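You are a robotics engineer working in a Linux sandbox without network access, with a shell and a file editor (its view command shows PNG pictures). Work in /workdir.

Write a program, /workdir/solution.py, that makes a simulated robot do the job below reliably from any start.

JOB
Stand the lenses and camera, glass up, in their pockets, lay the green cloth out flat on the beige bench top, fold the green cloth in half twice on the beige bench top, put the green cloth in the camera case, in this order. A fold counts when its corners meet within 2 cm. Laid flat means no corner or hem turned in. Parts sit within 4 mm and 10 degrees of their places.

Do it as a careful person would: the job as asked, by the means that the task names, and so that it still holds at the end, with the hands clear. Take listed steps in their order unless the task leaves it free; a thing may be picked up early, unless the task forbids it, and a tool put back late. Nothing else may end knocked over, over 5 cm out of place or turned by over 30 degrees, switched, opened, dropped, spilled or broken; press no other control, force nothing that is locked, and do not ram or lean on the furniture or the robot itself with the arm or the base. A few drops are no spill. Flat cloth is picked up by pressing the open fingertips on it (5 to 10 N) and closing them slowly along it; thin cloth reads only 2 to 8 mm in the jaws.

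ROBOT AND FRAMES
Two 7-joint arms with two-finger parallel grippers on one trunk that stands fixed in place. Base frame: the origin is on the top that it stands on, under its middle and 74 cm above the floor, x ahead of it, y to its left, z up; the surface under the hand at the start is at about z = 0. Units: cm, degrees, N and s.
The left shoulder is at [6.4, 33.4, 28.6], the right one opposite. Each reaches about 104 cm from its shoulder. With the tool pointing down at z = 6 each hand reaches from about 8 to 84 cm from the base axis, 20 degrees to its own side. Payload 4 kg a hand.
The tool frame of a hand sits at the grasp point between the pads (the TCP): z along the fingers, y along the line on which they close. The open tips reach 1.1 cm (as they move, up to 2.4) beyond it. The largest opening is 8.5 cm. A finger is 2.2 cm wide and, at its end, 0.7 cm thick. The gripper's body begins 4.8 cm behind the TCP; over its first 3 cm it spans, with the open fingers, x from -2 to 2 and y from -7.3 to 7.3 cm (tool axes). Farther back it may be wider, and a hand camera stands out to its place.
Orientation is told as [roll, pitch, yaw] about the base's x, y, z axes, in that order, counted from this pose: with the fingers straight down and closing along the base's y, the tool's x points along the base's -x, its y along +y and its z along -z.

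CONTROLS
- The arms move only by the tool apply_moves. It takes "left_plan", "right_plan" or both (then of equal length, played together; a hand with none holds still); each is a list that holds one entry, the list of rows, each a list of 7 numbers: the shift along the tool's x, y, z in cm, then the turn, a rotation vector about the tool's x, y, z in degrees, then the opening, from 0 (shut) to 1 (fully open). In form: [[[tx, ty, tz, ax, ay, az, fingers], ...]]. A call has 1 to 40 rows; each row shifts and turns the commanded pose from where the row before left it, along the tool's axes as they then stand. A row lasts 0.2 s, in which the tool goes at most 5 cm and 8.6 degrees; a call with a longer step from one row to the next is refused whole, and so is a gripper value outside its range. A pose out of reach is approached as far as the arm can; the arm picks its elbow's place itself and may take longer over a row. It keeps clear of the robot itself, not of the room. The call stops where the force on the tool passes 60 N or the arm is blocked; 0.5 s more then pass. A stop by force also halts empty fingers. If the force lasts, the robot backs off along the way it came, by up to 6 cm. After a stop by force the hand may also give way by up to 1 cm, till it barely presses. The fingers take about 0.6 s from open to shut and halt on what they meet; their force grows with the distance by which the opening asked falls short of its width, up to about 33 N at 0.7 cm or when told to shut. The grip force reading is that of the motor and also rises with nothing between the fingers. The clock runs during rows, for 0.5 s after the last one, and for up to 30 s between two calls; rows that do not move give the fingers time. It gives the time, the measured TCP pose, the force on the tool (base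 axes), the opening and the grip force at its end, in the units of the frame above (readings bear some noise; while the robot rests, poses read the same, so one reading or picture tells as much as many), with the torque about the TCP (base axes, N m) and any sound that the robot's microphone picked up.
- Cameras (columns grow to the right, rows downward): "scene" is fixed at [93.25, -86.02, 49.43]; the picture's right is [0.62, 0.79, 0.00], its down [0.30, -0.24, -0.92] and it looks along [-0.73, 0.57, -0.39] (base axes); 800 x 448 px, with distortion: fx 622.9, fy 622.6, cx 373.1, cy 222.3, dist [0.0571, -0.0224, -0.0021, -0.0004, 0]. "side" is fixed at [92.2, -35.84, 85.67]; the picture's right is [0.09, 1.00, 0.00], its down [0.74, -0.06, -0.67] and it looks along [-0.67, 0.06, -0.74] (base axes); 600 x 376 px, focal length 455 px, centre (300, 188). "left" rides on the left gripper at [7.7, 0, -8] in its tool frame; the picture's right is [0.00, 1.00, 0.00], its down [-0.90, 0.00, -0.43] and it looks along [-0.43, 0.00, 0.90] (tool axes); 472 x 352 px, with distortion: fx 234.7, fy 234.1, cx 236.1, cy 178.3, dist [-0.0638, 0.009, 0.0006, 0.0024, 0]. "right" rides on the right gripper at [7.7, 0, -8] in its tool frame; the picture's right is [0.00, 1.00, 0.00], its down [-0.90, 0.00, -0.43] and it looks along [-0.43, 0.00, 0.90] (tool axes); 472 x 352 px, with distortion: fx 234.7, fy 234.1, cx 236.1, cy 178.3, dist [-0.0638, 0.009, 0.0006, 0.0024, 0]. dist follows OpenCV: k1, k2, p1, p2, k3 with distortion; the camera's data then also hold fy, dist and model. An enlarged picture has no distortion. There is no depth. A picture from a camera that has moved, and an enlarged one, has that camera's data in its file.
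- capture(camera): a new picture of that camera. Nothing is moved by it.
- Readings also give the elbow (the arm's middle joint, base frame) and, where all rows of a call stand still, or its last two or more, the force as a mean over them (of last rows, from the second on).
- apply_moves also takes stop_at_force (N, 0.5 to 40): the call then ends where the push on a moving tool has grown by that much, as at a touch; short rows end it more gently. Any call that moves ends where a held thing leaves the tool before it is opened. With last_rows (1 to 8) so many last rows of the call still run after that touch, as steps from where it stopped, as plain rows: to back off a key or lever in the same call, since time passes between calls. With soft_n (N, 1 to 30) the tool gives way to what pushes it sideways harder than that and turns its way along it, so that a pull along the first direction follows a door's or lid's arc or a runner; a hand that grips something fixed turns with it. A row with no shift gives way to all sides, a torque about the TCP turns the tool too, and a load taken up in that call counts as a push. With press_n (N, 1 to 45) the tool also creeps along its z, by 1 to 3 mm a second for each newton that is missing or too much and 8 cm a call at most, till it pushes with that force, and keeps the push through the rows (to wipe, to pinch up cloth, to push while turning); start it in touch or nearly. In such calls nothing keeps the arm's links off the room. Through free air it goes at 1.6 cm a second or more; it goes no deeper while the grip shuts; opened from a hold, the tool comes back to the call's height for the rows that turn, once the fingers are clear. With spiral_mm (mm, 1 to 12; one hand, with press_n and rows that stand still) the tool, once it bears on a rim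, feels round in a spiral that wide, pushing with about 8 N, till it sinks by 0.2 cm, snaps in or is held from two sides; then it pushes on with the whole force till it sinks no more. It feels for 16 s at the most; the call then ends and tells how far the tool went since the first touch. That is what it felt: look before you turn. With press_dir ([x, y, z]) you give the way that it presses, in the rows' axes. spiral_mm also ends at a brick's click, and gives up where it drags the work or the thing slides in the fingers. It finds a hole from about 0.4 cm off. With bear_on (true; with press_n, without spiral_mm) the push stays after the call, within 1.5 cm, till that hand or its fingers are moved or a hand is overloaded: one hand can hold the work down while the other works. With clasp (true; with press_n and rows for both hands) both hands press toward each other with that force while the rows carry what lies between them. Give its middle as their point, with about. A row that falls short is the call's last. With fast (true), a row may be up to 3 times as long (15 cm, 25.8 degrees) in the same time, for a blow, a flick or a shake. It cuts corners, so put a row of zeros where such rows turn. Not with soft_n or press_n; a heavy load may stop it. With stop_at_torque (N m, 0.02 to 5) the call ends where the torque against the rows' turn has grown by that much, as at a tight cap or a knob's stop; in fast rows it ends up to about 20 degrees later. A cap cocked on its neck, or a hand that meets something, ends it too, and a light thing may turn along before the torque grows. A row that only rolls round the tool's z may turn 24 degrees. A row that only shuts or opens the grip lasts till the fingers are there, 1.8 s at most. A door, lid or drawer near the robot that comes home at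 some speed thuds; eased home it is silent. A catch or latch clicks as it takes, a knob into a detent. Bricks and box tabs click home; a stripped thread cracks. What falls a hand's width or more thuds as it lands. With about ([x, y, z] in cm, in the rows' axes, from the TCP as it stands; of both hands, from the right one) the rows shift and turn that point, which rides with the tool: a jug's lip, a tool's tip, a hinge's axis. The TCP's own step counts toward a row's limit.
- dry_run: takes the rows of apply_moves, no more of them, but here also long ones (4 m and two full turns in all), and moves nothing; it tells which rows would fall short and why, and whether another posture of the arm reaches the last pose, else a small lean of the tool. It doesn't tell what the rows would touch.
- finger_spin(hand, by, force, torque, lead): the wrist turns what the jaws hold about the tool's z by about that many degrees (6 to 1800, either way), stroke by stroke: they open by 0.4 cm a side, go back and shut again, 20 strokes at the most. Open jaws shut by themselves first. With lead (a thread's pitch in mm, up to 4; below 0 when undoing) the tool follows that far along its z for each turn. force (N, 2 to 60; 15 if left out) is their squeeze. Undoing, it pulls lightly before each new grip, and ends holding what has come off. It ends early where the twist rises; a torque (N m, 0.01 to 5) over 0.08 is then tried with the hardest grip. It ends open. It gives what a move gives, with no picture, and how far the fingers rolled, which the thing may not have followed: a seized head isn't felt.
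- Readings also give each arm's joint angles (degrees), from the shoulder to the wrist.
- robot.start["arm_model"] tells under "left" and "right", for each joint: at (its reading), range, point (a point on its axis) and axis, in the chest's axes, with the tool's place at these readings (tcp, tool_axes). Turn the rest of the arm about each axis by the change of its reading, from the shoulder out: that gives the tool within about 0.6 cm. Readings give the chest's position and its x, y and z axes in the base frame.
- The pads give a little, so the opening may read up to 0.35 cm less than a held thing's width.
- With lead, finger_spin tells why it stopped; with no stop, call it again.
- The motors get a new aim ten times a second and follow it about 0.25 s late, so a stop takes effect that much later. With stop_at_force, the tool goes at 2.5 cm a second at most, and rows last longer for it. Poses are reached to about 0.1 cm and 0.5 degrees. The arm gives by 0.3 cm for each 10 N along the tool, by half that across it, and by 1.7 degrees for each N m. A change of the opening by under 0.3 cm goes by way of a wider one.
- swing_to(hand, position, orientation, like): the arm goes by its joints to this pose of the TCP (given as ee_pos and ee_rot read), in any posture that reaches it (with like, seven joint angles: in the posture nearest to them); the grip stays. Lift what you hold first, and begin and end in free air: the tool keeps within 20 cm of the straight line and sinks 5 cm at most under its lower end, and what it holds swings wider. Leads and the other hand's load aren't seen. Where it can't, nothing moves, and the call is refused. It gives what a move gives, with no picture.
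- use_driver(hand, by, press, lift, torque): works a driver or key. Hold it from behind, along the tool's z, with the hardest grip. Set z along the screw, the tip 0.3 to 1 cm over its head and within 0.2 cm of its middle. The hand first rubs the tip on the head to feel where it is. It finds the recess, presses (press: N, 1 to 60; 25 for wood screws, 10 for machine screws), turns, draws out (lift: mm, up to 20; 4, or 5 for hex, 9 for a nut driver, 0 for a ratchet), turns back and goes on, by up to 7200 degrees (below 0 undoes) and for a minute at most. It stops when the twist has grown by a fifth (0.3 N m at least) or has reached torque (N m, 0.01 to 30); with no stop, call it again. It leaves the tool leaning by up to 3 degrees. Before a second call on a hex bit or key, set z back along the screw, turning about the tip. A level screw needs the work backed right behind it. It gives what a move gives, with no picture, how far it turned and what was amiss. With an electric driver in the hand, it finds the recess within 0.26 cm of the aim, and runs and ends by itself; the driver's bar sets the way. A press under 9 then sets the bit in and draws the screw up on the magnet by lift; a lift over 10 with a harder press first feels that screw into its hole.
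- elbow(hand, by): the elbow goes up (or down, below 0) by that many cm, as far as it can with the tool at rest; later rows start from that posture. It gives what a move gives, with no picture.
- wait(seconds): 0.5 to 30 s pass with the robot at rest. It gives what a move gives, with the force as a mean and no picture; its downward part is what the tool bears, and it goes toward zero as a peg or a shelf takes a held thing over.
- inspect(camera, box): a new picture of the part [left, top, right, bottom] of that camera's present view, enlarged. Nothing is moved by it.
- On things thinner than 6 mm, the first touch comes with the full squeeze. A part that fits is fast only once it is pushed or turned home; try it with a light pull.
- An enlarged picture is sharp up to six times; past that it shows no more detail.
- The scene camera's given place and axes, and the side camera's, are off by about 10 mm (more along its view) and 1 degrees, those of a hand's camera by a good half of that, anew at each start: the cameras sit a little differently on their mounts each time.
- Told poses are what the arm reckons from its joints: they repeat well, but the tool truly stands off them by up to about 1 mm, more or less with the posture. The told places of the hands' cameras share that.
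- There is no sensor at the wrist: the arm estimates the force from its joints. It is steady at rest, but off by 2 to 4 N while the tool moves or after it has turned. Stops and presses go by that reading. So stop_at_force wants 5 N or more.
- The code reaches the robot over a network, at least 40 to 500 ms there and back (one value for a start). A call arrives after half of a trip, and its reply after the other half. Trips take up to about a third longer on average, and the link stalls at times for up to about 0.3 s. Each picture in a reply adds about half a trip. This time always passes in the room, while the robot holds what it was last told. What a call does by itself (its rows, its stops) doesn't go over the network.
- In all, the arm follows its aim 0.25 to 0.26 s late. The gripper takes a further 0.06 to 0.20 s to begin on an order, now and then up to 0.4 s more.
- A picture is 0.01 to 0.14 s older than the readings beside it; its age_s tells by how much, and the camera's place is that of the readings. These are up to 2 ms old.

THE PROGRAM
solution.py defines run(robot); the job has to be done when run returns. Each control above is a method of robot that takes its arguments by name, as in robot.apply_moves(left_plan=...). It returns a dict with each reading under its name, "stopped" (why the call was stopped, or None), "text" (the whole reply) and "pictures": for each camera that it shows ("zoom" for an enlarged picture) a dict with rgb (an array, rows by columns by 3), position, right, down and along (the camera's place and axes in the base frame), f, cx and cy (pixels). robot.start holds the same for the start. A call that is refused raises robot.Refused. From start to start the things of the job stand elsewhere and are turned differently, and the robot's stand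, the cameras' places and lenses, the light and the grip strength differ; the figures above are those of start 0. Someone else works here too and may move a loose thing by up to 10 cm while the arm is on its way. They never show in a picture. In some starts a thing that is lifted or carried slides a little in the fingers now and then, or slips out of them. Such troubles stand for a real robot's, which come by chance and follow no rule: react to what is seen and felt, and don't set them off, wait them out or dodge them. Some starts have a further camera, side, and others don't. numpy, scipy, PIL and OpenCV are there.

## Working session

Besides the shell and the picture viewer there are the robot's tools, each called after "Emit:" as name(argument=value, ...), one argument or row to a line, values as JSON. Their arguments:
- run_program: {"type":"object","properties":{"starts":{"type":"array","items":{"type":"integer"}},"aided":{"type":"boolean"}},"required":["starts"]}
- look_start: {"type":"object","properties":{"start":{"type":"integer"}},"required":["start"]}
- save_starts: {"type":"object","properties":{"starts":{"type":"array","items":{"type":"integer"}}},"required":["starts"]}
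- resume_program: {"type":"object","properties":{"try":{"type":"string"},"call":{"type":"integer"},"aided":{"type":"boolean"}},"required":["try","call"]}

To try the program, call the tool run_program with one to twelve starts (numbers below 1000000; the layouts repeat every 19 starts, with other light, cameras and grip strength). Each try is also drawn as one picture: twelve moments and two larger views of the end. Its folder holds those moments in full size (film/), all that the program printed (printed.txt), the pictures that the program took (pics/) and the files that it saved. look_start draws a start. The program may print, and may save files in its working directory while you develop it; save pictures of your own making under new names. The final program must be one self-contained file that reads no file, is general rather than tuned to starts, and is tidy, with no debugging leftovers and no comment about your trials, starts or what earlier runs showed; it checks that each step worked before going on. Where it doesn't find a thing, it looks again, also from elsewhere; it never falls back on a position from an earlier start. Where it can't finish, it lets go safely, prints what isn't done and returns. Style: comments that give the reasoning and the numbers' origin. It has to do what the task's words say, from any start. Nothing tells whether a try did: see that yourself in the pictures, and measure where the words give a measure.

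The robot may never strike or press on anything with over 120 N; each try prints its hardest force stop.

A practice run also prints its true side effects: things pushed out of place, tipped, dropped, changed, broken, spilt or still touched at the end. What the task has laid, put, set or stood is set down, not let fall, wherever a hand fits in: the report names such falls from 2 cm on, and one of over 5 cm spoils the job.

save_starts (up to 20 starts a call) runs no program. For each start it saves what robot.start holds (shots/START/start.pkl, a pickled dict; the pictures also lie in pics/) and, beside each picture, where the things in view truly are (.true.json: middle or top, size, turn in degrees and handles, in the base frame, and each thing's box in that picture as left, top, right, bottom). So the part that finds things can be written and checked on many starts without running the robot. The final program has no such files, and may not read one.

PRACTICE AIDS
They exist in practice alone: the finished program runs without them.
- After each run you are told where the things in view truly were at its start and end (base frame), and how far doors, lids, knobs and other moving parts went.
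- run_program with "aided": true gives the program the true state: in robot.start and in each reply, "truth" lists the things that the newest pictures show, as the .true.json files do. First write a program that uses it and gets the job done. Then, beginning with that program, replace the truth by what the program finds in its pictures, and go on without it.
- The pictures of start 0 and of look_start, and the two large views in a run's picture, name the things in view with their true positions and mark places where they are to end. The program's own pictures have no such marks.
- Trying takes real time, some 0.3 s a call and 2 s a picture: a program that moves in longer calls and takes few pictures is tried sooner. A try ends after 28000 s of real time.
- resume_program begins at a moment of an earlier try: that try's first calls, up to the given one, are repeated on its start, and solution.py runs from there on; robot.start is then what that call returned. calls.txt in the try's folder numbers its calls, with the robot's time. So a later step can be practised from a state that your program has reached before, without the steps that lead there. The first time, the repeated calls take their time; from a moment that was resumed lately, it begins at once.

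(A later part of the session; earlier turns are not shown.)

```bash
cd /workdir && cat src/d_clothsee.py dev/hook.py dev/resbase.py dev/exp10.py dev/b.sh
```

```text
# ---------------------------------------------------------------- seeing the cloth

def greenness(view):
    """About 0 on bench, case and robot, 0.2 to 0.4 on the cloth; shadows don't change it."""
    red, green, blue = np.moveaxis((view.smooth - 6) / (view.bench_colour() - 6), 2, 0)
    return np.minimum((green - red) / (green + red), 3 * (green - blue) / (green + blue) + 0.08)


OUTLINE_STEP = 0.2
Tip = collections.namedtuple("Tip", "place inward angle")


def cloth_rim(view):
    """The pixels round the largest green patch, or None."""
    green = cv2.resize(greenness(view), None, fx=2, fy=2)
    mask = cv2.morphologyEx((green > 0.075).astype(np.uint8), cv2.MORPH_OPEN, np.ones((3, 3)))
    mask = cv2.morphologyEx(mask, cv2.MORPH_CLOSE, np.ones((5, 5)))  # the sheen on a crease is grey
    count, labels = cv2.connectedComponents(mask)
    sure = np.bincount(labels[green > 0.18], minlength=count)
    sure[0] = 0
    if sure.max() < 600:
        return None
    rims, _ = cv2.findContours((labels == sure.argmax()).astype(np.uint8), cv2.RETR_EXTERNAL,
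                               cv2.CHAIN_APPROX_NONE)
    return max(rims, key=len)[:, 0] / 2 - 0.25


class Outline:
    """The outline of the lying cloth, anticlockwise, in the base frame."""

    def __init__(self, view, rim, z=0.15):
        self.view = view
        self.cut_off = bool(rim.min() < 1 or np.any(rim > view.size - 2))
        points = ndimage.gaussian_filter1d(view.on_plane(rim, z), 1.2, axis=0, mode="wrap")
        moments = cv2.moments(points[:, :2].astype(np.float32))
        self.area = moments["m00"]
        self.middle = np.array([moments["m10"] / self.area, moments["m01"] / self.area, 0])
        if cv2.contourArea(points[:, :2].astype(np.float32), oriented=True) < 0:
            points = points[::-1]
        run = np.r_[0, np.cumsum(length(np.diff(points, axis=0)))]
        even = np.arange(0, run[-1], OUTLINE_STEP)
        self.points = np.c_[np.interp(even, run, points[:, 0]), np.interp(even, run, points[:, 1]),
                            np.zeros(len(even))]

    def angles(self, arm):
        """The inner angle at each point between the chords of that length, and its bisector."""
        steps = int(arm / OUTLINE_STEP)
        ahead, back = (np.roll(self.points, k, axis=0) - self.points for k in (-steps, steps))
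        first = np.degrees(np.arctan2(ahead[:, 1], ahead[:, 0]))
        angle = (np.degrees(np.arctan2(back[:, 1], back[:, 0])) - first) % 360
        return angle, first + angle / 2

    def tips(self, bluntest=140):
        """The points that stick out."""
        wide, inward = self.angles(4.0)
        angle = (wide + self.angles(1.2)[0]) / 2
        least = ndimage.minimum_filter1d(angle, int(4.0 / OUTLINE_STEP), mode="wrap")
        return [Tip(self.points[k], inward[k], angle[k])
                for k in np.flatnonzero((angle == least) & (angle < bluntest))]

    def beside(self, place, along=0.0):
        """The point that lies so far along the outline from the one nearest to a place."""
        k = (length(self.points - place).argmin() + round(along / OUTLINE_STEP)) % len(self.points)
        angle, inward = self.angles(2.0)
        return Tip(self.points[k], inward[k], angle[k])

    def shift_in(self, view, spot):
        """How far a closer view has the outline round a spot shifted: by the arms' errors, a few
        mm. Raises Trouble if it shows something else there."""
        grid = plane_grid(spot[:2] - 8, spot[:2] + 8, 0.1, 0.15)
        pixels = view.pixels(grid)
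        usable = view.inside(pixels) & (sample(cv2.dilate(view.fingers(), np.ones((9, 9))), pixels) == 0)
        green = sample(greenness(view), pixels) > 0.075
        before = np.zeros(np.add(green.shape, 20), np.uint8)
        cv2.fillPoly(before, [np.round(160 * (self.points - grid[0, 0] + 1)[:, 1::-1]).astype(np.int32)], 1, shift=4)
        wrong = 0.01 * cv2.matchTemplate(before.astype(np.float32), green.astype(np.float32), cv2.TM_SQDIFF,
                                         mask=usable.astype(np.float32))  # in cm2
        shifts = -plane_grid((-1, -1), (1.05, 1.05), 0.1, 0)
        best = np.unravel_index((wrong + 1.5 * length(shifts)).argmin(), wrong.shape)
        print("shift_in", shifts[best], wrong[best], 0.01 * usable.sum())
        if wrong[best] > 0.002 * usable.sum():
            raise Trouble("the cloth isn't where it was")
        return shifts[best]

    def corners(self):
        """The four corners of a cloth that lies about square to the bench: near left, near right,
        far right, far left. Each is where its two hems would meet; also gives how far the cloth
        stays from that point, which is more than a few mm if the corner is turned in."""
        (_, _), _, slant = cv2.minAreaRect(self.points[:, :2].astype(np.float32))
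        slant = (slant + 68) % 90 - 68
        stretch = np.arange(2.5 / OUTLINE_STEP, 9.0 / OUTLINE_STEP).astype(int)
        corners = []
        for diagonal in (135, 225, 315, 45):
            tip = np.argmax(self.points @ heading(slant + diagonal))
            normals, offsets = [], []
            for way in (-1, 1):
                hem = self.points[(tip + way * stretch) % len(self.points), :2]
                normals.append(np.linalg.svd(hem - hem.mean(axis=0))[2][1])
                offsets.append(normals[-1] @ hem.mean(axis=0))
            corners.append(at_height(np.linalg.lstsq(normals, offsets, rcond=None)[0], 0))
        corners = np.array(corners)
        return corners, length(corners[:, None] - self.points).min(axis=1)

    def waviness(self, corners):
        """How far the outline strays from the straight lines between these corners."""
        polygon = corners[:, :2].astype(np.float32)
        return max(abs(cv2.pointPolygonTest(polygon, (x, y), True)) for x, y, _ in self.points[::3])


def front_edge(view, y):
    """The x at which the pale bench ends and the darker floor shows, or None."""
    grid = plane_grid((45, y - 25), (75, y + 25), 0.2, 0)
    pixels = view.pixels(grid)
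    blue = np.log(sample(view.smooth, pixels)[..., 2])
    usable = view.inside(pixels) & (sample(ndimage.maximum_filter(greenness(view), 5), pixels) < 0.075)
    usable = usable[:-6] & usable[6:]
    drop = ((blue[:-6] - blue[6:]) * usable).sum(axis=1) / np.maximum(usable.sum(axis=1), 120)
    return grid[drop.argmax() + 3, 0, 0] if drop.max() > 0.2 else None

# ---- dev instrumentation
import time as _t, pickle as _pk
np.set_printoptions(precision=2,suppress=True,linewidth=200)
_T0=_t.time(); _N=[0]; _TR={}; _V=[0]
def log(*a):
    with open('log.txt','a') as f: f.write(' '.join(str(x) for x in a)+'\n')
print=log
_call=Rig.call
def _c(self,name,**k):
    try: r=_call(self,name,**k)
    except Trouble as e:
        log('   ! REFUSED',e); raise
    _N[0]+=1
    for t in r.get('truth',[]):
        if 'centre' in t: _TR[t['name']]=t
    if name not in('capture','inspect','dry_run'):
        hs=[h for h in HANDS if h+'_plan' in k or k.get('hand')==h]
        log('   #%d %.0fs/%.0f %s'%(_N[0],self.state['clock'],_t.time()-_T0,name[:5]),*['%s %s F%s w%.2f g%.0f el%s'%(h[0],np.round(self.pose(h)[0],2),np.round(self.force(h)),self.width(h),self.state[h+'_gripper_force'],np.round(self.state[h+'_elbow'])) for h in hs],(r['stopped'] or '')[:110],*[l for l in r['text'].split('\n') if not l.startswith(('left','right','clock','chest','stopped'))])
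    return r
Rig.call=_c
_look=Rig.look
def _l(self,hand,points=None):
    v=_look(self,hand,points); _V[0]+=1; v.n=_V[0]
    pic=dict(next(iter(self.state['pictures'].values())))
    cv2.imwrite('v%03d.png'%v.n,pic.pop('rgb')[:,:,::-1])
    with open('views.pkl','ab') as f: _pk.dump(dict(n=v.n,pic=pic,hand=hand,pose={h:self.pose(h) for h in HANDS},width={h:self.width(h) for h in HANDS},mount=self.mount[hand].copy(),truth=dict(_TR),call=_N[0]),f)
    log('   view',v.n,hand,'#%d'%_N[0])
    return v
Rig.look=_l
def snap(rig,cam='side'):
    if cam in rig.robot.start['pictures']: rig.call('capture',camera=cam)
def cl():
    t=_TR.get('green cloth')
    if t: log('CLOTH',t['own_corners'],t['top_z'],t['lies_open'],{k:v for k,v in t.items() if k not in('name','centre','corners','own_corners','top_z','lies_open')} or '')
    return t
_LAY={0: [27.1, -67.5], 1: [28.1, -77.1], 2: [24.6, -73.0], 3: [23.2, -37.6], 4: [26.1, -71.9], 5: [21.8, -78.6], 6: [28.1, -74.6], 7: [28.6, -42.7], 8: [22.5, -44.7], 9: [24.8, -38.3], 10: [24.9, -75.2], 11: [27.0, -72.6], 12: [28.9, -43.8], 13: [28.2, -78.8], 14: [22.5, -39.7], 15: [24.3, -77.2], 16: [18.4, -73.6], 17: [23.0, -74.4], 18: [18.5, -43.6]}
def layout():
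    c=_TR['green cloth']['centre'][:2]
    return min(_LAY,key=lambda k:length(np.subtract(_LAY[k],c)))

class _R:
    def __init__(s,robot): s._r=robot; s.start=dict(robot.start); s.Refused=robot.Refused
    def __getattr__(s,n): return getattr(s._r,n)
_FIX={}; _Z=[0]
def zoom(rig,p,half=20,cam=None,tag=''):
    cam=cam or 'scene'
    if cam not in _FIX:
        try: _FIX[cam]=rig.call('capture',camera=cam)['pictures'][cam]
        except Trouble: _FIX[cam]=None
    c=_FIX[cam]
    if c is None: return
    d=np.asarray(p,float)-c['position']; z=d@c['along']; u=c['f']*(d@c['right'])/z+c['cx']; v=c['f']*(d@c['down'])/z+c['cy']; h=half*c['f']/z
    H,W=c['rgb'].shape[:2]; u=np.clip(u,h,W-h); v=np.clip(v,.7*h,H-.7*h)
    r=rig.call('inspect',camera=cam,box=[int(u-h),int(v-.7*h),int(u+h),int(v+.7*h)])
    _Z[0]+=1; cv2.imwrite('z%02d_%s.png'%(_Z[0],tag),r['pictures']['zoom']['rgb'][:,:,::-1]); log('   zoom',_Z[0],tag); cl()
def resumed(robot):
    key=np.r_[robot.start['right_ee_pos'],robot.start['left_ee_pos']]
    for t in robot.start.get('truth',[]):
        if 'centre' in t: _TR[t['name']]=t
    cc=_TR['green cloth']['centre']
    e=min(_RES,key=lambda e:length(key-e[2])+length(np.subtract(cc,e[5])))
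    log('RESUMED',e[0],e[1],length(key-e[2]),length(np.subtract(cc,e[5]))); cl()
    r=_R(robot); r.start['pictures']=dict(robot.start['pictures']); r.start['pictures']['left']=robot.capture(camera='left')['pictures']['left']; _N[0]=e[1]+1
    rig=Rig(r); scene=Scene(rig); scene.case=Case(*e[4])
    for h in HANDS: rig.mount[h][:]=e[3][h]
    v=rig.first_view['right']
    return e[0],rig,scene,Outline(v,cloth_rim(v))
_run=run
def run(robot):
    import traceback
    try: go(robot)
    except SystemExit: pass
    except Exception: log('EXC',traceback.format_exc())
def report(f,name,stage):
    f.stage=stage; o=f.survey(); t=cl(); c,g=o.corners(); k=np.array(t['own_corners'])
    D=np.sort(length(k[:,None]-k),axis=1)
    log('SURVEY',name,'->',f.judge(o),'miss %.1f'%(D[:,1].max() if stage==FLAT else D.max()),'area %.0f'%o.area,'gaps',g,'sides',length(c-np.roll(c,-1,0)),'wav %.2f'%o.waviness(c),c[:,:2].round(1).tolist())
    return o

_pinch=Fingers.pinch
def _rep(self,tag):
    self.rig.call('capture',camera='scene'); t=cl()
    log('HELD',tag,[self.tip(h).round(2).tolist() for h in HANDS])
def _p(self,pinches,poses):
    _pinch(self,pinches,poses)
    if Folding.last in('quarter','pack'): _rep(self,'pinch')
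Fingers.pinch=_p
_F=Folding
class Folding(_F):
    ROUNDS=30; last='heap'; n=0
    def hanging(self):
        if self.last in('quarter','pack'):
            zoom(self.rig,sum(map(self.fingers.tip,HANDS))/2-7*UP,22,tag=self.last); log('HELD','hang',[self.fingers.tip(h).round(2).tolist() for h in HANDS])
        elif self.last=='halve': _rep(self.fingers,'hang')
    def judge(self,o):
        s=_F.judge(self,o); t=cl(); c,g=o.corners(); k=np.array(t['own_corners']); D=np.sort(length(k[:,None]-k),axis=1)
        log('SURVEY',self.last,'->',s,'miss %.1f'%(D[:,1].max() if self.last=='halve' else D.max()),'area %.0f'%o.area,'gaps',g,'sides',length(c-np.roll(c,-1,0)),'wav %.2f'%o.waviness(c),c[:,:2].round(1).tolist())
        if self.last in('quarter','pack') and D.max()<7:
            z=1.3*(self.last=='pack'); q=at_height(c[FAR_RIGHT]+(-1,1,0),z); self.rig.look('right',box_points(at_height(o.middle,z),(11,11,0)))
            self.scene.look_at('right',q,20,45,135,points=q+circle(4.5,0,12))
            if self.last=='quarter' and D.max()<3: s=QUARTERED
        if s==PACKED: s=0; self.scene.check_pockets('right')
        T=_t.time()-_T0
        if T>4100 or s==0 and T>3200: raise SystemExit
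        return s
    def pack(self,o):
        self.T_BITE=(2.0,2.5)[(layout0+self.n)%2]; self.n+=1; log('VARIANT',self.T_BITE); Folding.last='pack'; _F.pack(self,o)
def _w(n):
    def f(self,*a):
        Folding.last=n; return getattr(_F,n)(self,*a)
    setattr(Folding,n,f)
for n in 'shake_out lay_again halve quarter'.split(): _w(n)
def go(robot):
    global layout0
    for t in robot.start.get('truth',[]):
        if 'centre' in t: _TR[t['name']]=t
    layout0=int(robot.start['pictures']['left']['rgb'].sum())%2
    _run(robot)
#!/bin/sh
cd /workdir; cat src/*.py dev/hook.py dev/resbase.py dev/exp$1.py > solution.py; shift; for a in "$@"; do echo "$a" >> solution.py; done; python3 -c "compile(open('solution.py').read(),'s','exec')"; date +%T
```

```bash
cd /workdir/dev && cat mock.py; cat u14.py; cat sum.py; cat u12.py; cat u8.py
```

```text
# kinematic stand-in: checks that the cloth code runs, and its strain / clearance along every row
import sys,os; os.chdir('/tmp')
src=open('/workdir/solution.py').read(); exec(compile(src,'solution.py','exec'))
import builtins; P=builtins.print
CY=float(sys.argv[1]); LAY=int(sys.argv[2]); layout=lambda:LAY
def log(*a):
    if str(a[0]).startswith(('EXC','Look','VARI','END','SURV','The','Not','All')) or len(sys.argv)>3: P(*a[:4] if a[0]=='SURVEY' else a)
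print=log
class R:
    class Refused(Exception): pass
    def __init__(s):
        s.p={'left':(np.array([33,41,36.]),tool_axes(190)),'right':(np.array([33,-54,36.]),tool_axes(140))}; s.w={h:8.5 for h in HANDS}
        pic=dict(rgb=np.zeros((352,472,3),np.uint8),f=235,cx=236,cy=176); s.pics={'left':pic,'right':pic,'zoom':pic}; s.start=s.st(); s.n=0
    def st(s):
        d=dict(stopped=None,text='',clock=0,pictures=s.pics)
        for h in HANDS: d.update({h+'_ee_pos':s.p[h][0],h+'_ee_rot':Rotation.from_matrix(s.p[h][1]@DOWN).as_euler('xyz',degrees=True),h+'_width':max(s.w[h],.25),h+'_force':np.zeros(3),h+'_elbow':[0,0,99],h+'_gripper_force':30})
        return d
    def capture(s,**k): return s.st()
    inspect=capture
    def apply_moves(s,**k):
        n=len(next(v for a,v in k.items() if a.endswith('plan'))[0]); worst={h:0 for h in HANDS}; gap=99; room=99; s.n+=1; q={}
        for i in range(n):
            for h in HANDS:
                if h+'_plan' in k:
                    r=np.array(k[h+'_plan'][0][i]); p,a=s.p[h]; assert length(r[:3])<=5 and length(r[3:6])<=8.6,r
                    s.p[h]=p+a@r[:3],a@turn(r[3:6],length(r[3:6])); s.w[h]=r[6]*8.5
                    if strain(h,*s.p[h])>worst[h]: worst[h]=strain(h,*s.p[h]); q[h]=(s.p[h][0].round(),np.round(posture(h,*s.p[h])) if worst[h]<9 else None)
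                    room=min(room,REL.room(posed(hand_skin(round(s.w[h],1)),s.p[h]),0.2))
            gap=min(gap,clearance(*[arm_balls(h,*s.p[h],s.w[h]) for h in HANDS]))
        for h in HANDS:
            if h+'_plan' in k and s.w[h]==0 and abs(sum(r[5] for r in k[h+'_plan'][0]))>60: P('  roll',s.n,h,round(sum(r[5] for r in k[h+'_plan'][0])))
        if max(worst.values())>1.02 or gap<2 or room<-0.1:
            import traceback
            P('  !',s.n,[f.name for f in traceback.extract_stack()[3:-4]][-4:],{h:(round(w,2),*q[h]) for h,w in worst.items() if w>1.02},'gap %.1f room %.1f'%(gap,room))
        return s.st()
Rig.look=_look
def gb(self):
    global REL
    self.case=Case(36.5,CY,0); self.parts={n:self.seat(n) for n in SHAPES}; REL=self.relief()
Scene.get_bearings=gb; Scene.check_pockets=Scene.measure_case=lambda s,h:s.travel(h,viewpoint(h,s.case.strip().mean(0),27,15,180)); Stowing.run=lambda s:None
front_edge=lambda *a:57.5
Outline.shift_in=lambda *a:np.zeros(3)
class FV:
    size=np.array([9999,9999])
    def on_plane(s,r,z): return np.c_[r-200,np.zeros(len(r))]
def poly(c):
    c=np.array(c,float)[:,:2]; return Outline(FV(),np.vstack([np.linspace(a,b,int(length(b-a)*10),endpoint=False) for a,b in zip(c,np.roll(c,-1,0))])+200)
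S=dict(n=0,poly=[(15,CY-70),(30,CY-72),(40,CY-60),(22,CY-56)])
_rel=Fingers.release
def rel(self,hands,*a,**k):
    hands=list(hands); l,r=self.tip('left'),self.tip('right'); u=unit(at_height(r-l,0)); w=np.cross(UP,u); S['n']+=1; n=S['n']; m=(l+r)/2
    if len(hands)==1 and n>1: m=r; u=heading(-90); w=heading(0)
    W,D=(35.1,31) if n==2 else (35.1,35.1) if n<4 else (35.1,17.4) if n==4 else (17.4,17.2)
    S['poly']=[l,r,l+20*u+27*w] if n==1 else [m+a*W/2*u+(b*D-1.6)*w for a,b in ((-1,0),(1,0),(1,1),(-1,1))]
    _rel(self,hands,*a,**k)
Fingers.release=rel
_see=Folding.see; cloth_rim=lambda v:None
def see(self,hand,m,d):
    _see(self,hand,m,d)
    if hand=='left': t=self.fingers.tip('right'); return poly([t,t+(21,4,0),t+(27,12,0),t+(18,15,0)])
    return poly(S['poly'])
Folding.see=see
zoom=lambda *a,**k:None
cl=lambda:dict(own_corners=np.zeros((4,3)))
Folding.ROUNDS=6
run(R())
import sys,glob,re,numpy as np
np.set_printoptions(precision=1,suppress=True,linewidth=200,sign=' ',floatmode='fixed')
what=sys.argv[2]
for d in sorted(glob.glob(f'/workdir/runs/{sys.argv[1]}_start*'),key=lambda d:int(d.split('start')[1])):
    s=d.split('start')[1]; order=None; buf=[]; W={}
    for l in open(d+'/log.txt'):
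        if l.startswith('CLOTH'): k=np.array(eval(l[6:l.index(']]')+2]))
        if l.startswith('pinch'): W[l.split()[1][0]]=l.split()[2]
        if l.startswith('HELD'):
            a,b=np.array(eval(l[l.index('['):])); u=(b-a)/np.linalg.norm(b-a); q=k[order]-b; al=q@u; ac=np.linalg.norm(q-np.outer(al,u),axis=1)
            buf.append('      %-5s len %s along %s'%(l.split()[1],ac,al))
        if l.startswith('SURVEY'):
            w=l.split(); c=np.array(eval(l[l.rindex('[['):]))
            if w[3]=='1': order=[np.linalg.norm(k[:,:2]-q,axis=1).argmin() for q in c]; order=[order[i] for i in (3,0,1,2)]
            if w[1] in('halve','quarter','pack') and order is not None:
                u=c[1]-c[0]; u/=np.linalg.norm(u); M=np.array([u,[-u[1],u[0]]]).T; q=(k[order,:2]-c[1])@M
                if w[1]=='halve': prev='halve top-bottom L %s R %s'%(q[0]-q[1],q[3]-q[2])
                else:
                    now='      laid  len %s along %s -> %s'%(q[:,1],q[:,0],w[5])
                    if w[1]==what: print(s,prev.strip(),W); print('\n'.join(buf[-3:]+[now]))
                    prev=now
            buf=[]
import sys,re,glob
for d in sorted(glob.glob(f'/workdir/runs/{sys.argv[1]}_start*'),key=lambda d:int(d.split('start')[1])):
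    s=d.split('start')[1]
    if len(sys.argv)>2 and s not in sys.argv[2:]: continue
    out=[]; op=''
    for l in open(d+'/log.txt'):
        if l.startswith('VARIANT'): out.append(l[8:].strip()+' ::')
        if l.startswith('CLOTH'): op=l.split(']]')[1].split()[1]
        if l.startswith('Looking'): out.append('!'+l[15:48].strip())
        if l.startswith(('tail','apex')): out.append(l[0]+re.search(r'angle=np.float64\((\d+)',l)[1])
        if l.startswith('stretched'): out.append('s%.0f'%float(l.split()[1]))
        if l.startswith('regrip'): out.append('^')
        if l.startswith('pinch'): w=l.split(); out.append(w[1][0].upper()+('' if float(w[3])>14 else '(%d)'%float(w[3])) if float(w[2])>0.04 else w[1][0])
        if l.startswith('SURVEY'): w=l.split(); out.append(f'[{w[1][:4]}>{w[3]} {op}'+(' m'+w[5] if w[1] in('halve','quarter','pack','shift') else '')+']')
        if l.startswith(('EXC','END')): out.append(l[:12].strip())
    print(s,' '.join(out))
from dv import *
import re
COL=[(0,0,255),(255,0,0),(0,255,255),(255,0,255)]
ims=[]
for s in sys.argv[2:]:
    d=f'/workdir/runs/{sys.argv[1]}_start{s}'; V=views(d.split('/')[-1])
    for l in open(d+'/log.txt'):
        m=re.match(r'\s+view (\d+)',l)
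        if m: n=int(m[1])
        if l.startswith('CLOTH'): k=np.array(eval(l[6:l.index(']]')+2]))
        if l.startswith('SURVEY') and l.split()[3]=='1': order=[np.linalg.norm(k[:,:2]-q,axis=1).argmin() for q in np.array(eval(l[l.rindex('[['):]))]
        if l.startswith('SURVEY quarter -> 3'):
            for v in (V[n+1],V[n+2]):
                im=v.rgb[:,:,::-1].copy(); g=im[...,1].astype(float); m=greenness(v)>.15; lo,hi=np.percentile(g[m],[0.3,99.7])
                e=np.dstack([np.clip((cv2.GaussianBlur(g,(0,0),1.2)-lo)/(hi-lo)*255,0,255)]*3).astype(np.uint8)
                for q,col in zip(k[order],COL): dots(e,v.pixels(q),col,r=3)
                ims+=[im,e]
mont(ims,'/workdir/dev/m.png',4,390,290)
# corner offsets after each fold, in the cloth's own axes (along fold, across fold)
import sys,glob,re,numpy as np
np.set_printoptions(precision=1,suppress=True,linewidth=200,sign=' ',floatmode='fixed')
U=lambda c:(c[1]+c[2]-c[0]-c[3])/np.linalg.norm(c[1]+c[2]-c[0]-c[3])
for d in sorted(glob.glob(f'/workdir/runs/{sys.argv[1]}_start*'),key=lambda d:int(d.split('start')[1])):
    s=d.split('start')[1]; order=None
    for l in open(d+'/log.txt'):
        if l.startswith('CLOTH'): k=np.array(eval(l[6:l.index(']]')+2]))
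        if l.startswith('SURVEY'):
            w=l.split(); c=np.array(eval(l[l.rindex('[['):]))
            if w[3]=='1': order=[np.linalg.norm(k[:,:2]-q,axis=1).argmin() for q in c]; print(s,'flat off',(k[order,:2]-c).ravel(),'z',k[order,2],'sides',np.linalg.norm(c-np.roll(c,-1,0),axis=1),'shear L,R',np.array([(c[3]-c[0])@U(c),(c[2]-c[1])@U(c)]))
            if w[1] in('halve','quarter','pack','shift') and order is not None:
                u=c[1]-c[0]; u/=np.linalg.norm(u); M=np.array([u,[-u[1],u[0]]]).T; q=k[order,:2]@M
                if w[1]=='halve': print(s,'   halve top-bottom L',q[3]-q[0],'R',q[2]-q[1],'->',w[3],w[5])
                else: print(s,'   ',w[1],'along',(q-q.mean(0))[:,0],'across',(q-q.mean(0))[:,1],'z',k[order,2],'->',w[3],w[5])
```

```bash
cd /workdir/dev && python3 sum.py 018; python3 u8.py 018 | grep -E "flat|halve" | cut -c1-170
```

```text
62 
63 [heap>0 0.22] R t83 t85 l l l l !the fingers get no hold of the cl [shak>0 0.19] R t106 t95 t98 L s39 a108 R s31 [shak>1 0.98] L R [halv>2 0.51 m0.6] ^ L R [quar>3 0.27 m3.2] 2.0 :: L R ^ R R R [pack>0 0.27 m6.0] ^ ^ R t103 L s30 a100 r R s29 [shak>0 0.82] ^ R t92 L s39 a109 r R s31 [shak>1 0.98] L R [halv>2 0.51 m0.5] L R [quar>3 0.26 m3.7] 2.5 :: L R [pack>0 0.27 m6.0] ^ R t107 t106 ^ L s39 a112 R s31 [shak>0 0.84]
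64 [heap>0 0.26] ^ R t95 t93 L s39 a108 ^ R s30 [shak>0 0.91] ^ l R ^ L [lay_>0 0.9] ^ L R [lay_>1 0.98] L R [halv>2 0.5 m1.2] ^ ^ L R [quar>3 0.25 m2.1] 2.0 :: ^ L R ^ R R ^ R [pack>0 0.27 m11.2] R t85 t88 L s39 a111 R s31 !stopped in row 20 (left hand): th [shak>0 0.59] ^ r r r r !the fingers get no hold of the cl !the cloth isn't to be seen. !the cloth isn't to be seen. !the cloth isn't to be seen. !the cloth isn't to be seen. !the cloth isn't to be seen. !the cloth isn't to be seen. !the cloth isn't to be seen. !the cloth isn't to be seen. !the cloth isn't to be seen. !the cloth isn't to be seen. !the cloth isn't to be seen. !the cloth isn't to be seen. !the cloth isn't to be seen. !the cloth isn't to be seen. !the cloth isn't to be seen. !the cloth isn't to be seen. !the cloth isn't to be seen. !the cloth isn't to be seen. !the cloth isn't to be seen. !the cloth isn't to be seen. !the cloth isn't to be seen. !the cloth isn't to be seen.
65 !stopped in row 12 (left hand): th !stopped in row 8 (right hand): th !the left hand fell short of its a !stopped in row 5 (left hand): the !the right hand fell short of its [heap>0 0.24] ^ R t80 t79 l l ^ l ^ l !the fingers get no hold of the cl [shak>0 0.18] ^ R t128 t99 t97 l ^ l l l !the fingers get no hold of the cl [shak>0 0.19] R t94 t87 t86 l ^ l ^ l l !the fingers get no hold of the cl [shak>0 0.18] ^ R t105 L s39 a101 R s31 [shak>0 0.88] ^ R t125 L s39 a96 r r R s29 [shak>0 0.92] ^ ^ L R [lay_>1 0.99] ^ L R [halv>2 0.51 m1.9] ^ ^ L R [quar>3 0.25 m1.8] 2.0 :: ^ L R [pack>0 0.26 m3.4] R !stopped in row 24 (right hand): t !the left hand fell short of its a !the left hand fell short of its a !the left hand fell short of its a !the left hand fell short of its a !the left hand fell short of its a !the left hand fell short of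 its a !the left hand fell short of its a !the left hand fell short of its a !the left hand fell short of its a !the left hand fell short of its a !the left hand fell short of its a !the left hand fell short of its a !the left hand fell short of its a !the left hand fell short of its a !the left hand fell short of its a !the left hand fell short of its a
66 [heap>0 0.28] R t95 t94 l ^ l ^ L s39 a110 R s31 [shak>0 0.94] L R [lay_>1 1.0] L R [halv>2 0.51 m0.6] ^ L R [quar>3 0.26 m1.7] 2.0 :: L R ^ R ^ R ^ R [pack>0 0.26 m11.0] ^ R t94 l L !stopped in row 24 (left hand): th [shak>0 0.2] R t102 t103 ^ L s39 a107 !the lowest point wasn't the next [shak>0 0.22] ^ R t113 t113 ^ L s39 a162 !the lowest point wasn't the next [shak>0 0.3] R t71 t69 ^ L s39 a108 R s31 [shak>0 0.92] l R L [lay_>0 0.88] ^ ^ L R [lay_>1 0.98] ^ L R [halv>2 0.51 m1.0] ^ ^ L R [quar>0 0.27 m3.1]
67 [heap>0 0.24] R t49 t61 ^ ^ L s39 a106 ^ R s31 [shak>0 0.89] L r R [lay_>1 0.97] L R [halv>2 0.51 m1.6] ^ ^ L R ^ L [quar>3 0.26 m2.2] 2.5 :: ^ ^ ^ L R [pack>4 0.27 m2.4] R t102 L s39 a107 R s31 [shak>0 0.92] ^ ^ l R l L [lay_>1 0.99] L R [halv>2 0.51 m1.2] ^ L R [quar>3 0.26 m3.9] 2.0 :: ^ L R [pack>0 0.26 m4.2] ^ ^ R !the cloth has slipped out. [shak>0 0.41] R t104 L !stopped in row 16 (left hand): th [shak>0 0.16] ^ ^ R t91 L s39 a116 R s31 [shak>0 0.94]
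68 !the black lens isn't where it was [heap>0 0.24] R t56 t59 L s39 a97 R s31 [shak>1 0.98] L R [halv>2 0.51 m0.5] ^ L R [quar>3 0.26 m2.8] 2.5 :: ^ L R ^ R ^ R ^ R [pack>0 0.27 m10.9] R t105 ^ L s34 a106 !the lowest point wasn't the next [shak>0 0.26] R t107 t106 ^ l ^ l ^ l ^ L !stopped in row 19 (left hand): th [shak>0 0.3] R t110 t106 L s39 a76 !the lowest point wasn't the next [shak>0 0.27] ^ R t120 t114 ^ L s39 a102 R s31 [shak>0 0.93] ^ ^ L R [lay_>1 0.98] L R [halv>2 0.51 m1.5] ^ L R [quar>3 0.25 m2.0] 2.0 :: ^ L R R ^ R [pack>0 0.25 m2.2]
69 [heap>0 0.22] R t59 L s39 a108 R s31 [shak>0 0.94] L R [lay_>1 0.99] L R [halv>2 0.51 m1.4] ^ ^ ^ L R [quar>3 0.26 m2.0] 2.0 :: ^ ^ L R ^ L R ^ ^ L R ^ ^ L R [pack>0 0.29 m7.6] ^ R t112 L !stopped in row 11 (left hand): th [shak>0 0.23] R t118 L !stopped in row 18 (left hand): th [shak>0 0.19] ^ R t60 t49 t51 ^ L s39 a100 R s31 [shak>0 0.5] r R !the cloth has slipped out. !the cloth isn't to be seen. !the cloth isn't to be seen. !the cloth isn't to be seen. !the cloth isn't to be seen. !the cloth isn't to be seen. !the cloth isn't to be seen. !the cloth isn't to be seen. !the cloth isn't to be seen. !the cloth isn't to be seen. !the cloth isn't to be seen. !the cloth isn't to be seen. !the cloth isn't to be seen. !the cloth isn't to be seen. !the cloth isn't to be seen. !the cloth isn't to be seen. !the cloth isn't to be seen. !the cloth isn't to be seen. !the cloth isn't to be seen. !the cloth isn't to be seen. [shak>0 0.39] !the cloth can't be got at. [shak>0 0.39] !the cloth can't be got at.
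70 [heap>0 0.2] ^ R t75 ^ L s39 a114 ^ R s31 [shak>0 0.98] ^ L R !the cloth has slipped out. [lay_>0 0.98] ^ ^ L R [lay_>1 0.98] L R [halv>2 0.51 m0.9] ^ ^ L R [quar>3 0.26 m3.4] 2.0 :: ^ L R [pack>4 0.27 m2.4] R t121 L s39 a99 ^ r ^ r R s31 [shak>0 0.92] ^ ^ L R [lay_>1 0.97] ^ L R [halv>2 0.51 m1.8] ^ ^ L R L [quar>3 0.25 m1.9] 2.5 :: ^ L R ^ R ^ R ^ R [pack>0 0.28 m7.8] ^ r R t116 L s33 a112 R s31 [shak>0 0.89] ^ L R [lay_>0 0.96]
71 !stopped in row 7 (right hand): th !stopped in row 6 (left hand): the !the left hand fell short of its a !stopped in row 8 (left hand): the !the right hand fell short of its [heap>0 0.24] ^ R t94 t92 L s39 a108 ^ R s31 [shak>0 0.84] l R l l l !the fingers get no hold of the cl [lay_>0 0.82] ^ ^ L R [lay_>1 0.98] L R [halv>2 0.51 m1.9] ^ ^ L R [quar>3 0.26 m2.4] 2.5 :: ^ ^ L R R ^ R ^ R [pack>0 0.28 m15.2] ^ R t85 L !the cloth has slipped out. [shak>0 0.24] R t107 ^ L s39 a99 !the lowest point wasn't the next [shak>0 0.39] R t107 L s39 a123 R s31 [shak>0 0.97] ^ ^ L R [lay_>1 0.99] L R [halv>2 0.5 m2.2] L R [quar>3 0.26 m2.0] 2.0 :: ^ ^ L R ^ R R R [pack>4 0.26 m1.6]
72 [heap>0 0.24] R t97 t96 l l l ^ l !the fingers get no hold of the cl [shak>0 0.19] r R t96 t101 L s39 a137 !the lowest point wasn't the next [shak>0 0.44] r ^ R t102 L s39 a111 R s26 [shak>0 0.77] R t110 L s27 a129 !the lowest point wasn't the next [shak>0 0.26] R t92 ^ L s39 a129 !the lowest point wasn't the next [shak>0 0.42] R t79 L s39 a97 !the lowest point wasn't the next [shak>0 0.47] R t100 l l L s39 a108 R s31 [shak>1 0.98] L R [halv>2 0.51 m1.1] L R [quar>3 0.27 m3.4] 2.5 :: ^ ^ L R ^ ^ R ^ ^ R ^ R [pack>0 0.28 m11.0]
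73 [heap>0 0.23] ^ R t93 l L s39 a126 !the lowest point wasn't the next [shak>0 0.49] ^ R t101 L s39 a101 r R s31 [shak>1 0.98] L R [halv>2 0.51 m0.6] ^ ^ L R [quar>3 0.26 m2.2] 2.0 :: ^ ^ L R ^ R ^ ^ R ^ R [pack>0 0.29 m16.0] R t100 L s31 a111 r r R s30 [shak>0 0.92] ^ L R [lay_>1 0.97] ^ L R [halv>2 0.5 m1.8] ^ ^ L R [quar>3 0.26 m3.1] 2.5 :: ^ ^ L R R ^ R ^ R [pack>4 0.28 m3.5] R t97 L s39 a103 r R s31 [shak>0 0.98]
63 flat off [ 0.4 -1.0  0.3  0.3  0.2  0.1 -0.4 -0.3] z [ 0.7  0.9  0.1  0.1] sides [ 35.1  35.5  35.6  35.2] shear L,R [ 0.3  0.9]
63    halve top-bottom L [ 0.4 -0.1] R [ 0.3  0.4] -> 2 0.6
63 flat off [ 1.2 -1.1  0.1  0.2 -0.3  0.1 -0.4 -0.2] z [ 1.1  0.1  0.1  0.1] sides [ 35.0  35.7  35.4  35.7] shear L,R [ 0.3  0.7]
63    halve top-bottom L [ 0.1 -0.2] R [-0.2 -0.1] -> 2 0.5
64 flat off [-1.1  0.0  0.2  1.1 -0.2  0.0 -0.6 -0.6] z [ 0.1  0.5  0.9  0.1] sides [ 34.7  35.6  35.7  34.5] shear L,R [-0.8  0.2]
64    halve top-bottom L [ 1.1 -0.2] R [ 0.8  0.1] -> 2 1.2
65 flat off [ 0.4 -0.3  1.0  0.4  0.0  0.7 -0.6 -1.5] z [ 0.1  1.5  0.5  0.7] sides [ 35.6  35.7  35.7  35.4] shear L,R [ 0.3  0.4]
65    halve top-bottom L [ 1.7 -0.8] R [-0.6 -0.0] -> 2 1.9
66 flat off [ 0.4 -0.2  0.5  0.3 -0.1  0.3 -0.2 -0.6] z [ 0.6  0.1  0.2  0.7] sides [ 35.3  35.8  35.7  35.9] shear L,R [-0.4 -0.0]
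66    halve top-bottom L [ 0.0 -0.1] R [-0.4  0.4] -> 2 0.6
66 flat off [ 0.1 -0.4  0.1  0.6  0.2  0.1 -0.2 -0.2] z [ 0.2  0.1  0.4  0.5] sides [ 35.3  35.5  35.7  35.5] shear L,R [ 0.4  0.8]
66    halve top-bottom L [ 0.5 -0.4] R [ 0.2  0.2] -> 2 1.0
67 flat off [ 0.9  0.0  0.7  0.3  0.2  0.7 -0.7 -0.7] z [ 1.7  1.4  0.1  1.2] sides [ 34.9  35.3  35.5  35.6] shear L,R [-1.0 -0.4]
67    halve top-bottom L [ 0.7 -0.7] R [-1.3  0.4] -> 2 1.6
67 flat off [-0.1 -1.0  0.3  0.4  0.1  0.6 -0.4 -0.2] z [ 0.5  0.1  0.2  0.1] sides [ 35.1  35.6  35.6  34.9] shear L,R [-0.9 -0.4]
67    halve top-bottom L [-0.7 -0.3] R [-1.1  0.6] -> 2 1.2
68 flat off [ 0.4 -0.7  0.4  0.7  0.2  0.0  0.1  0.0] z [ 1.1  1.2  0.1  0.1] sides [ 35.2  35.6  35.5  35.1] shear L,R [ 0.1  0.3]
68    halve top-bottom L [ 0.2  0.3] R [ 0.2  0.1] -> 2 0.5
68 flat off [ 0.4 -1.0  0.5 -0.2 -0.1  0.4 -0.2 -0.4] z [ 0.1  1.2  0.8  0.2] sides [ 35.0  35.2  35.7  35.7] shear L,R [-0.5  0.1]
68    halve top-bottom L [-1.1 -0.1] R [-1.1  0.1] -> 2 1.5
69 flat off [ 1.0 -0.1  0.6 -0.1 -0.4  0.8  0.1  0.2] z [ 1.6  0.4  0.8  0.3] sides [ 34.7  35.8  35.6  35.7] shear L,R [-0.9 -0.0]
69    halve top-bottom L [-0.4  0.1] R [-1.4  0.0] -> 2 1.4
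70 flat off [ 0.2 -0.1  0.9  0.9 -0.3 -0.1  0.0 -0.5] z [ 0.1  0.4  0.3  0.1] sides [ 35.1  36.2  35.5  35.1] shear L,R [-0.1  0.4]
70    halve top-bottom L [ 0.5 -0.3] R [ 0.7  0.3] -> 2 0.9
70 flat off [-0.5  0.1  0.3  0.3 -0.2  0.5 -0.8 -1.1] z [ 0.1  0.9  0.5  0.9] sides [ 34.5  35.6  36.1  34.9] shear L,R [-0.9  0.6]
70    halve top-bottom L [ 1.3 -1.0] R [-0.3 -0.0] -> 2 1.8
71 flat off [ 0.1 -0.4  0.0 -0.1 -0.4  0.9 -0.5 -0.6] z [ 0.5  0.2  1.1  1.2] sides [ 35.3  35.4  35.7  35.9] shear L,R [-0.5 -0.1]
71    halve top-bottom L [ 0.4 -0.3] R [-1.5 -0.0] -> 2 1.9
71 flat off [ 0.1 -0.4  0.0  0.0 -0.6  1.2 -0.5 -0.3] z [ 0.4  0.5  1.4  0.6] sides [ 35.3  35.4  35.5  36.0] shear L,R [-0.7 -0.5]
71    halve top-bottom L [-0.6 -0.3] R [-1.8 -0.2] -> 2 2.2
72 flat off [ 0.3 -0.3  0.2  0.7 -0.4  0.6  0.0 -0.4] z [ 0.4  0.9  0.9  0.1] sides [ 34.7  35.5  35.9  35.0] shear L,R [ 0.2  1.4]
72    halve top-bottom L [ 0.1 -0.2] R [ 0.0  0.0] -> 2 1.1
73 flat off [ 0.7 -0.7  0.3  0.7 -0.1  0.2 -0.3 -0.3] z [ 0.7  0.1  0.5  0.1] sides [ 35.2  35.2  35.7  36.0] shear L,R [ 0.2  0.7]
73    halve top-bottom L [-0.1 -0.2] R [-0.2  0.4] -> 2 0.6
73 flat off [ 0.1 -0.1 -0.5  0.2  0.1  0.4 -0.6 -0.4] z [ 0.6  0.1  0.4  1.3] sides [ 34.4  34.9  35.4  35.2] shear L,R [ 0.7  1.6]
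73    halve top-bottom L [ 0.1 -1.1] R [-0.6  1.6] -> 2 1.8
```

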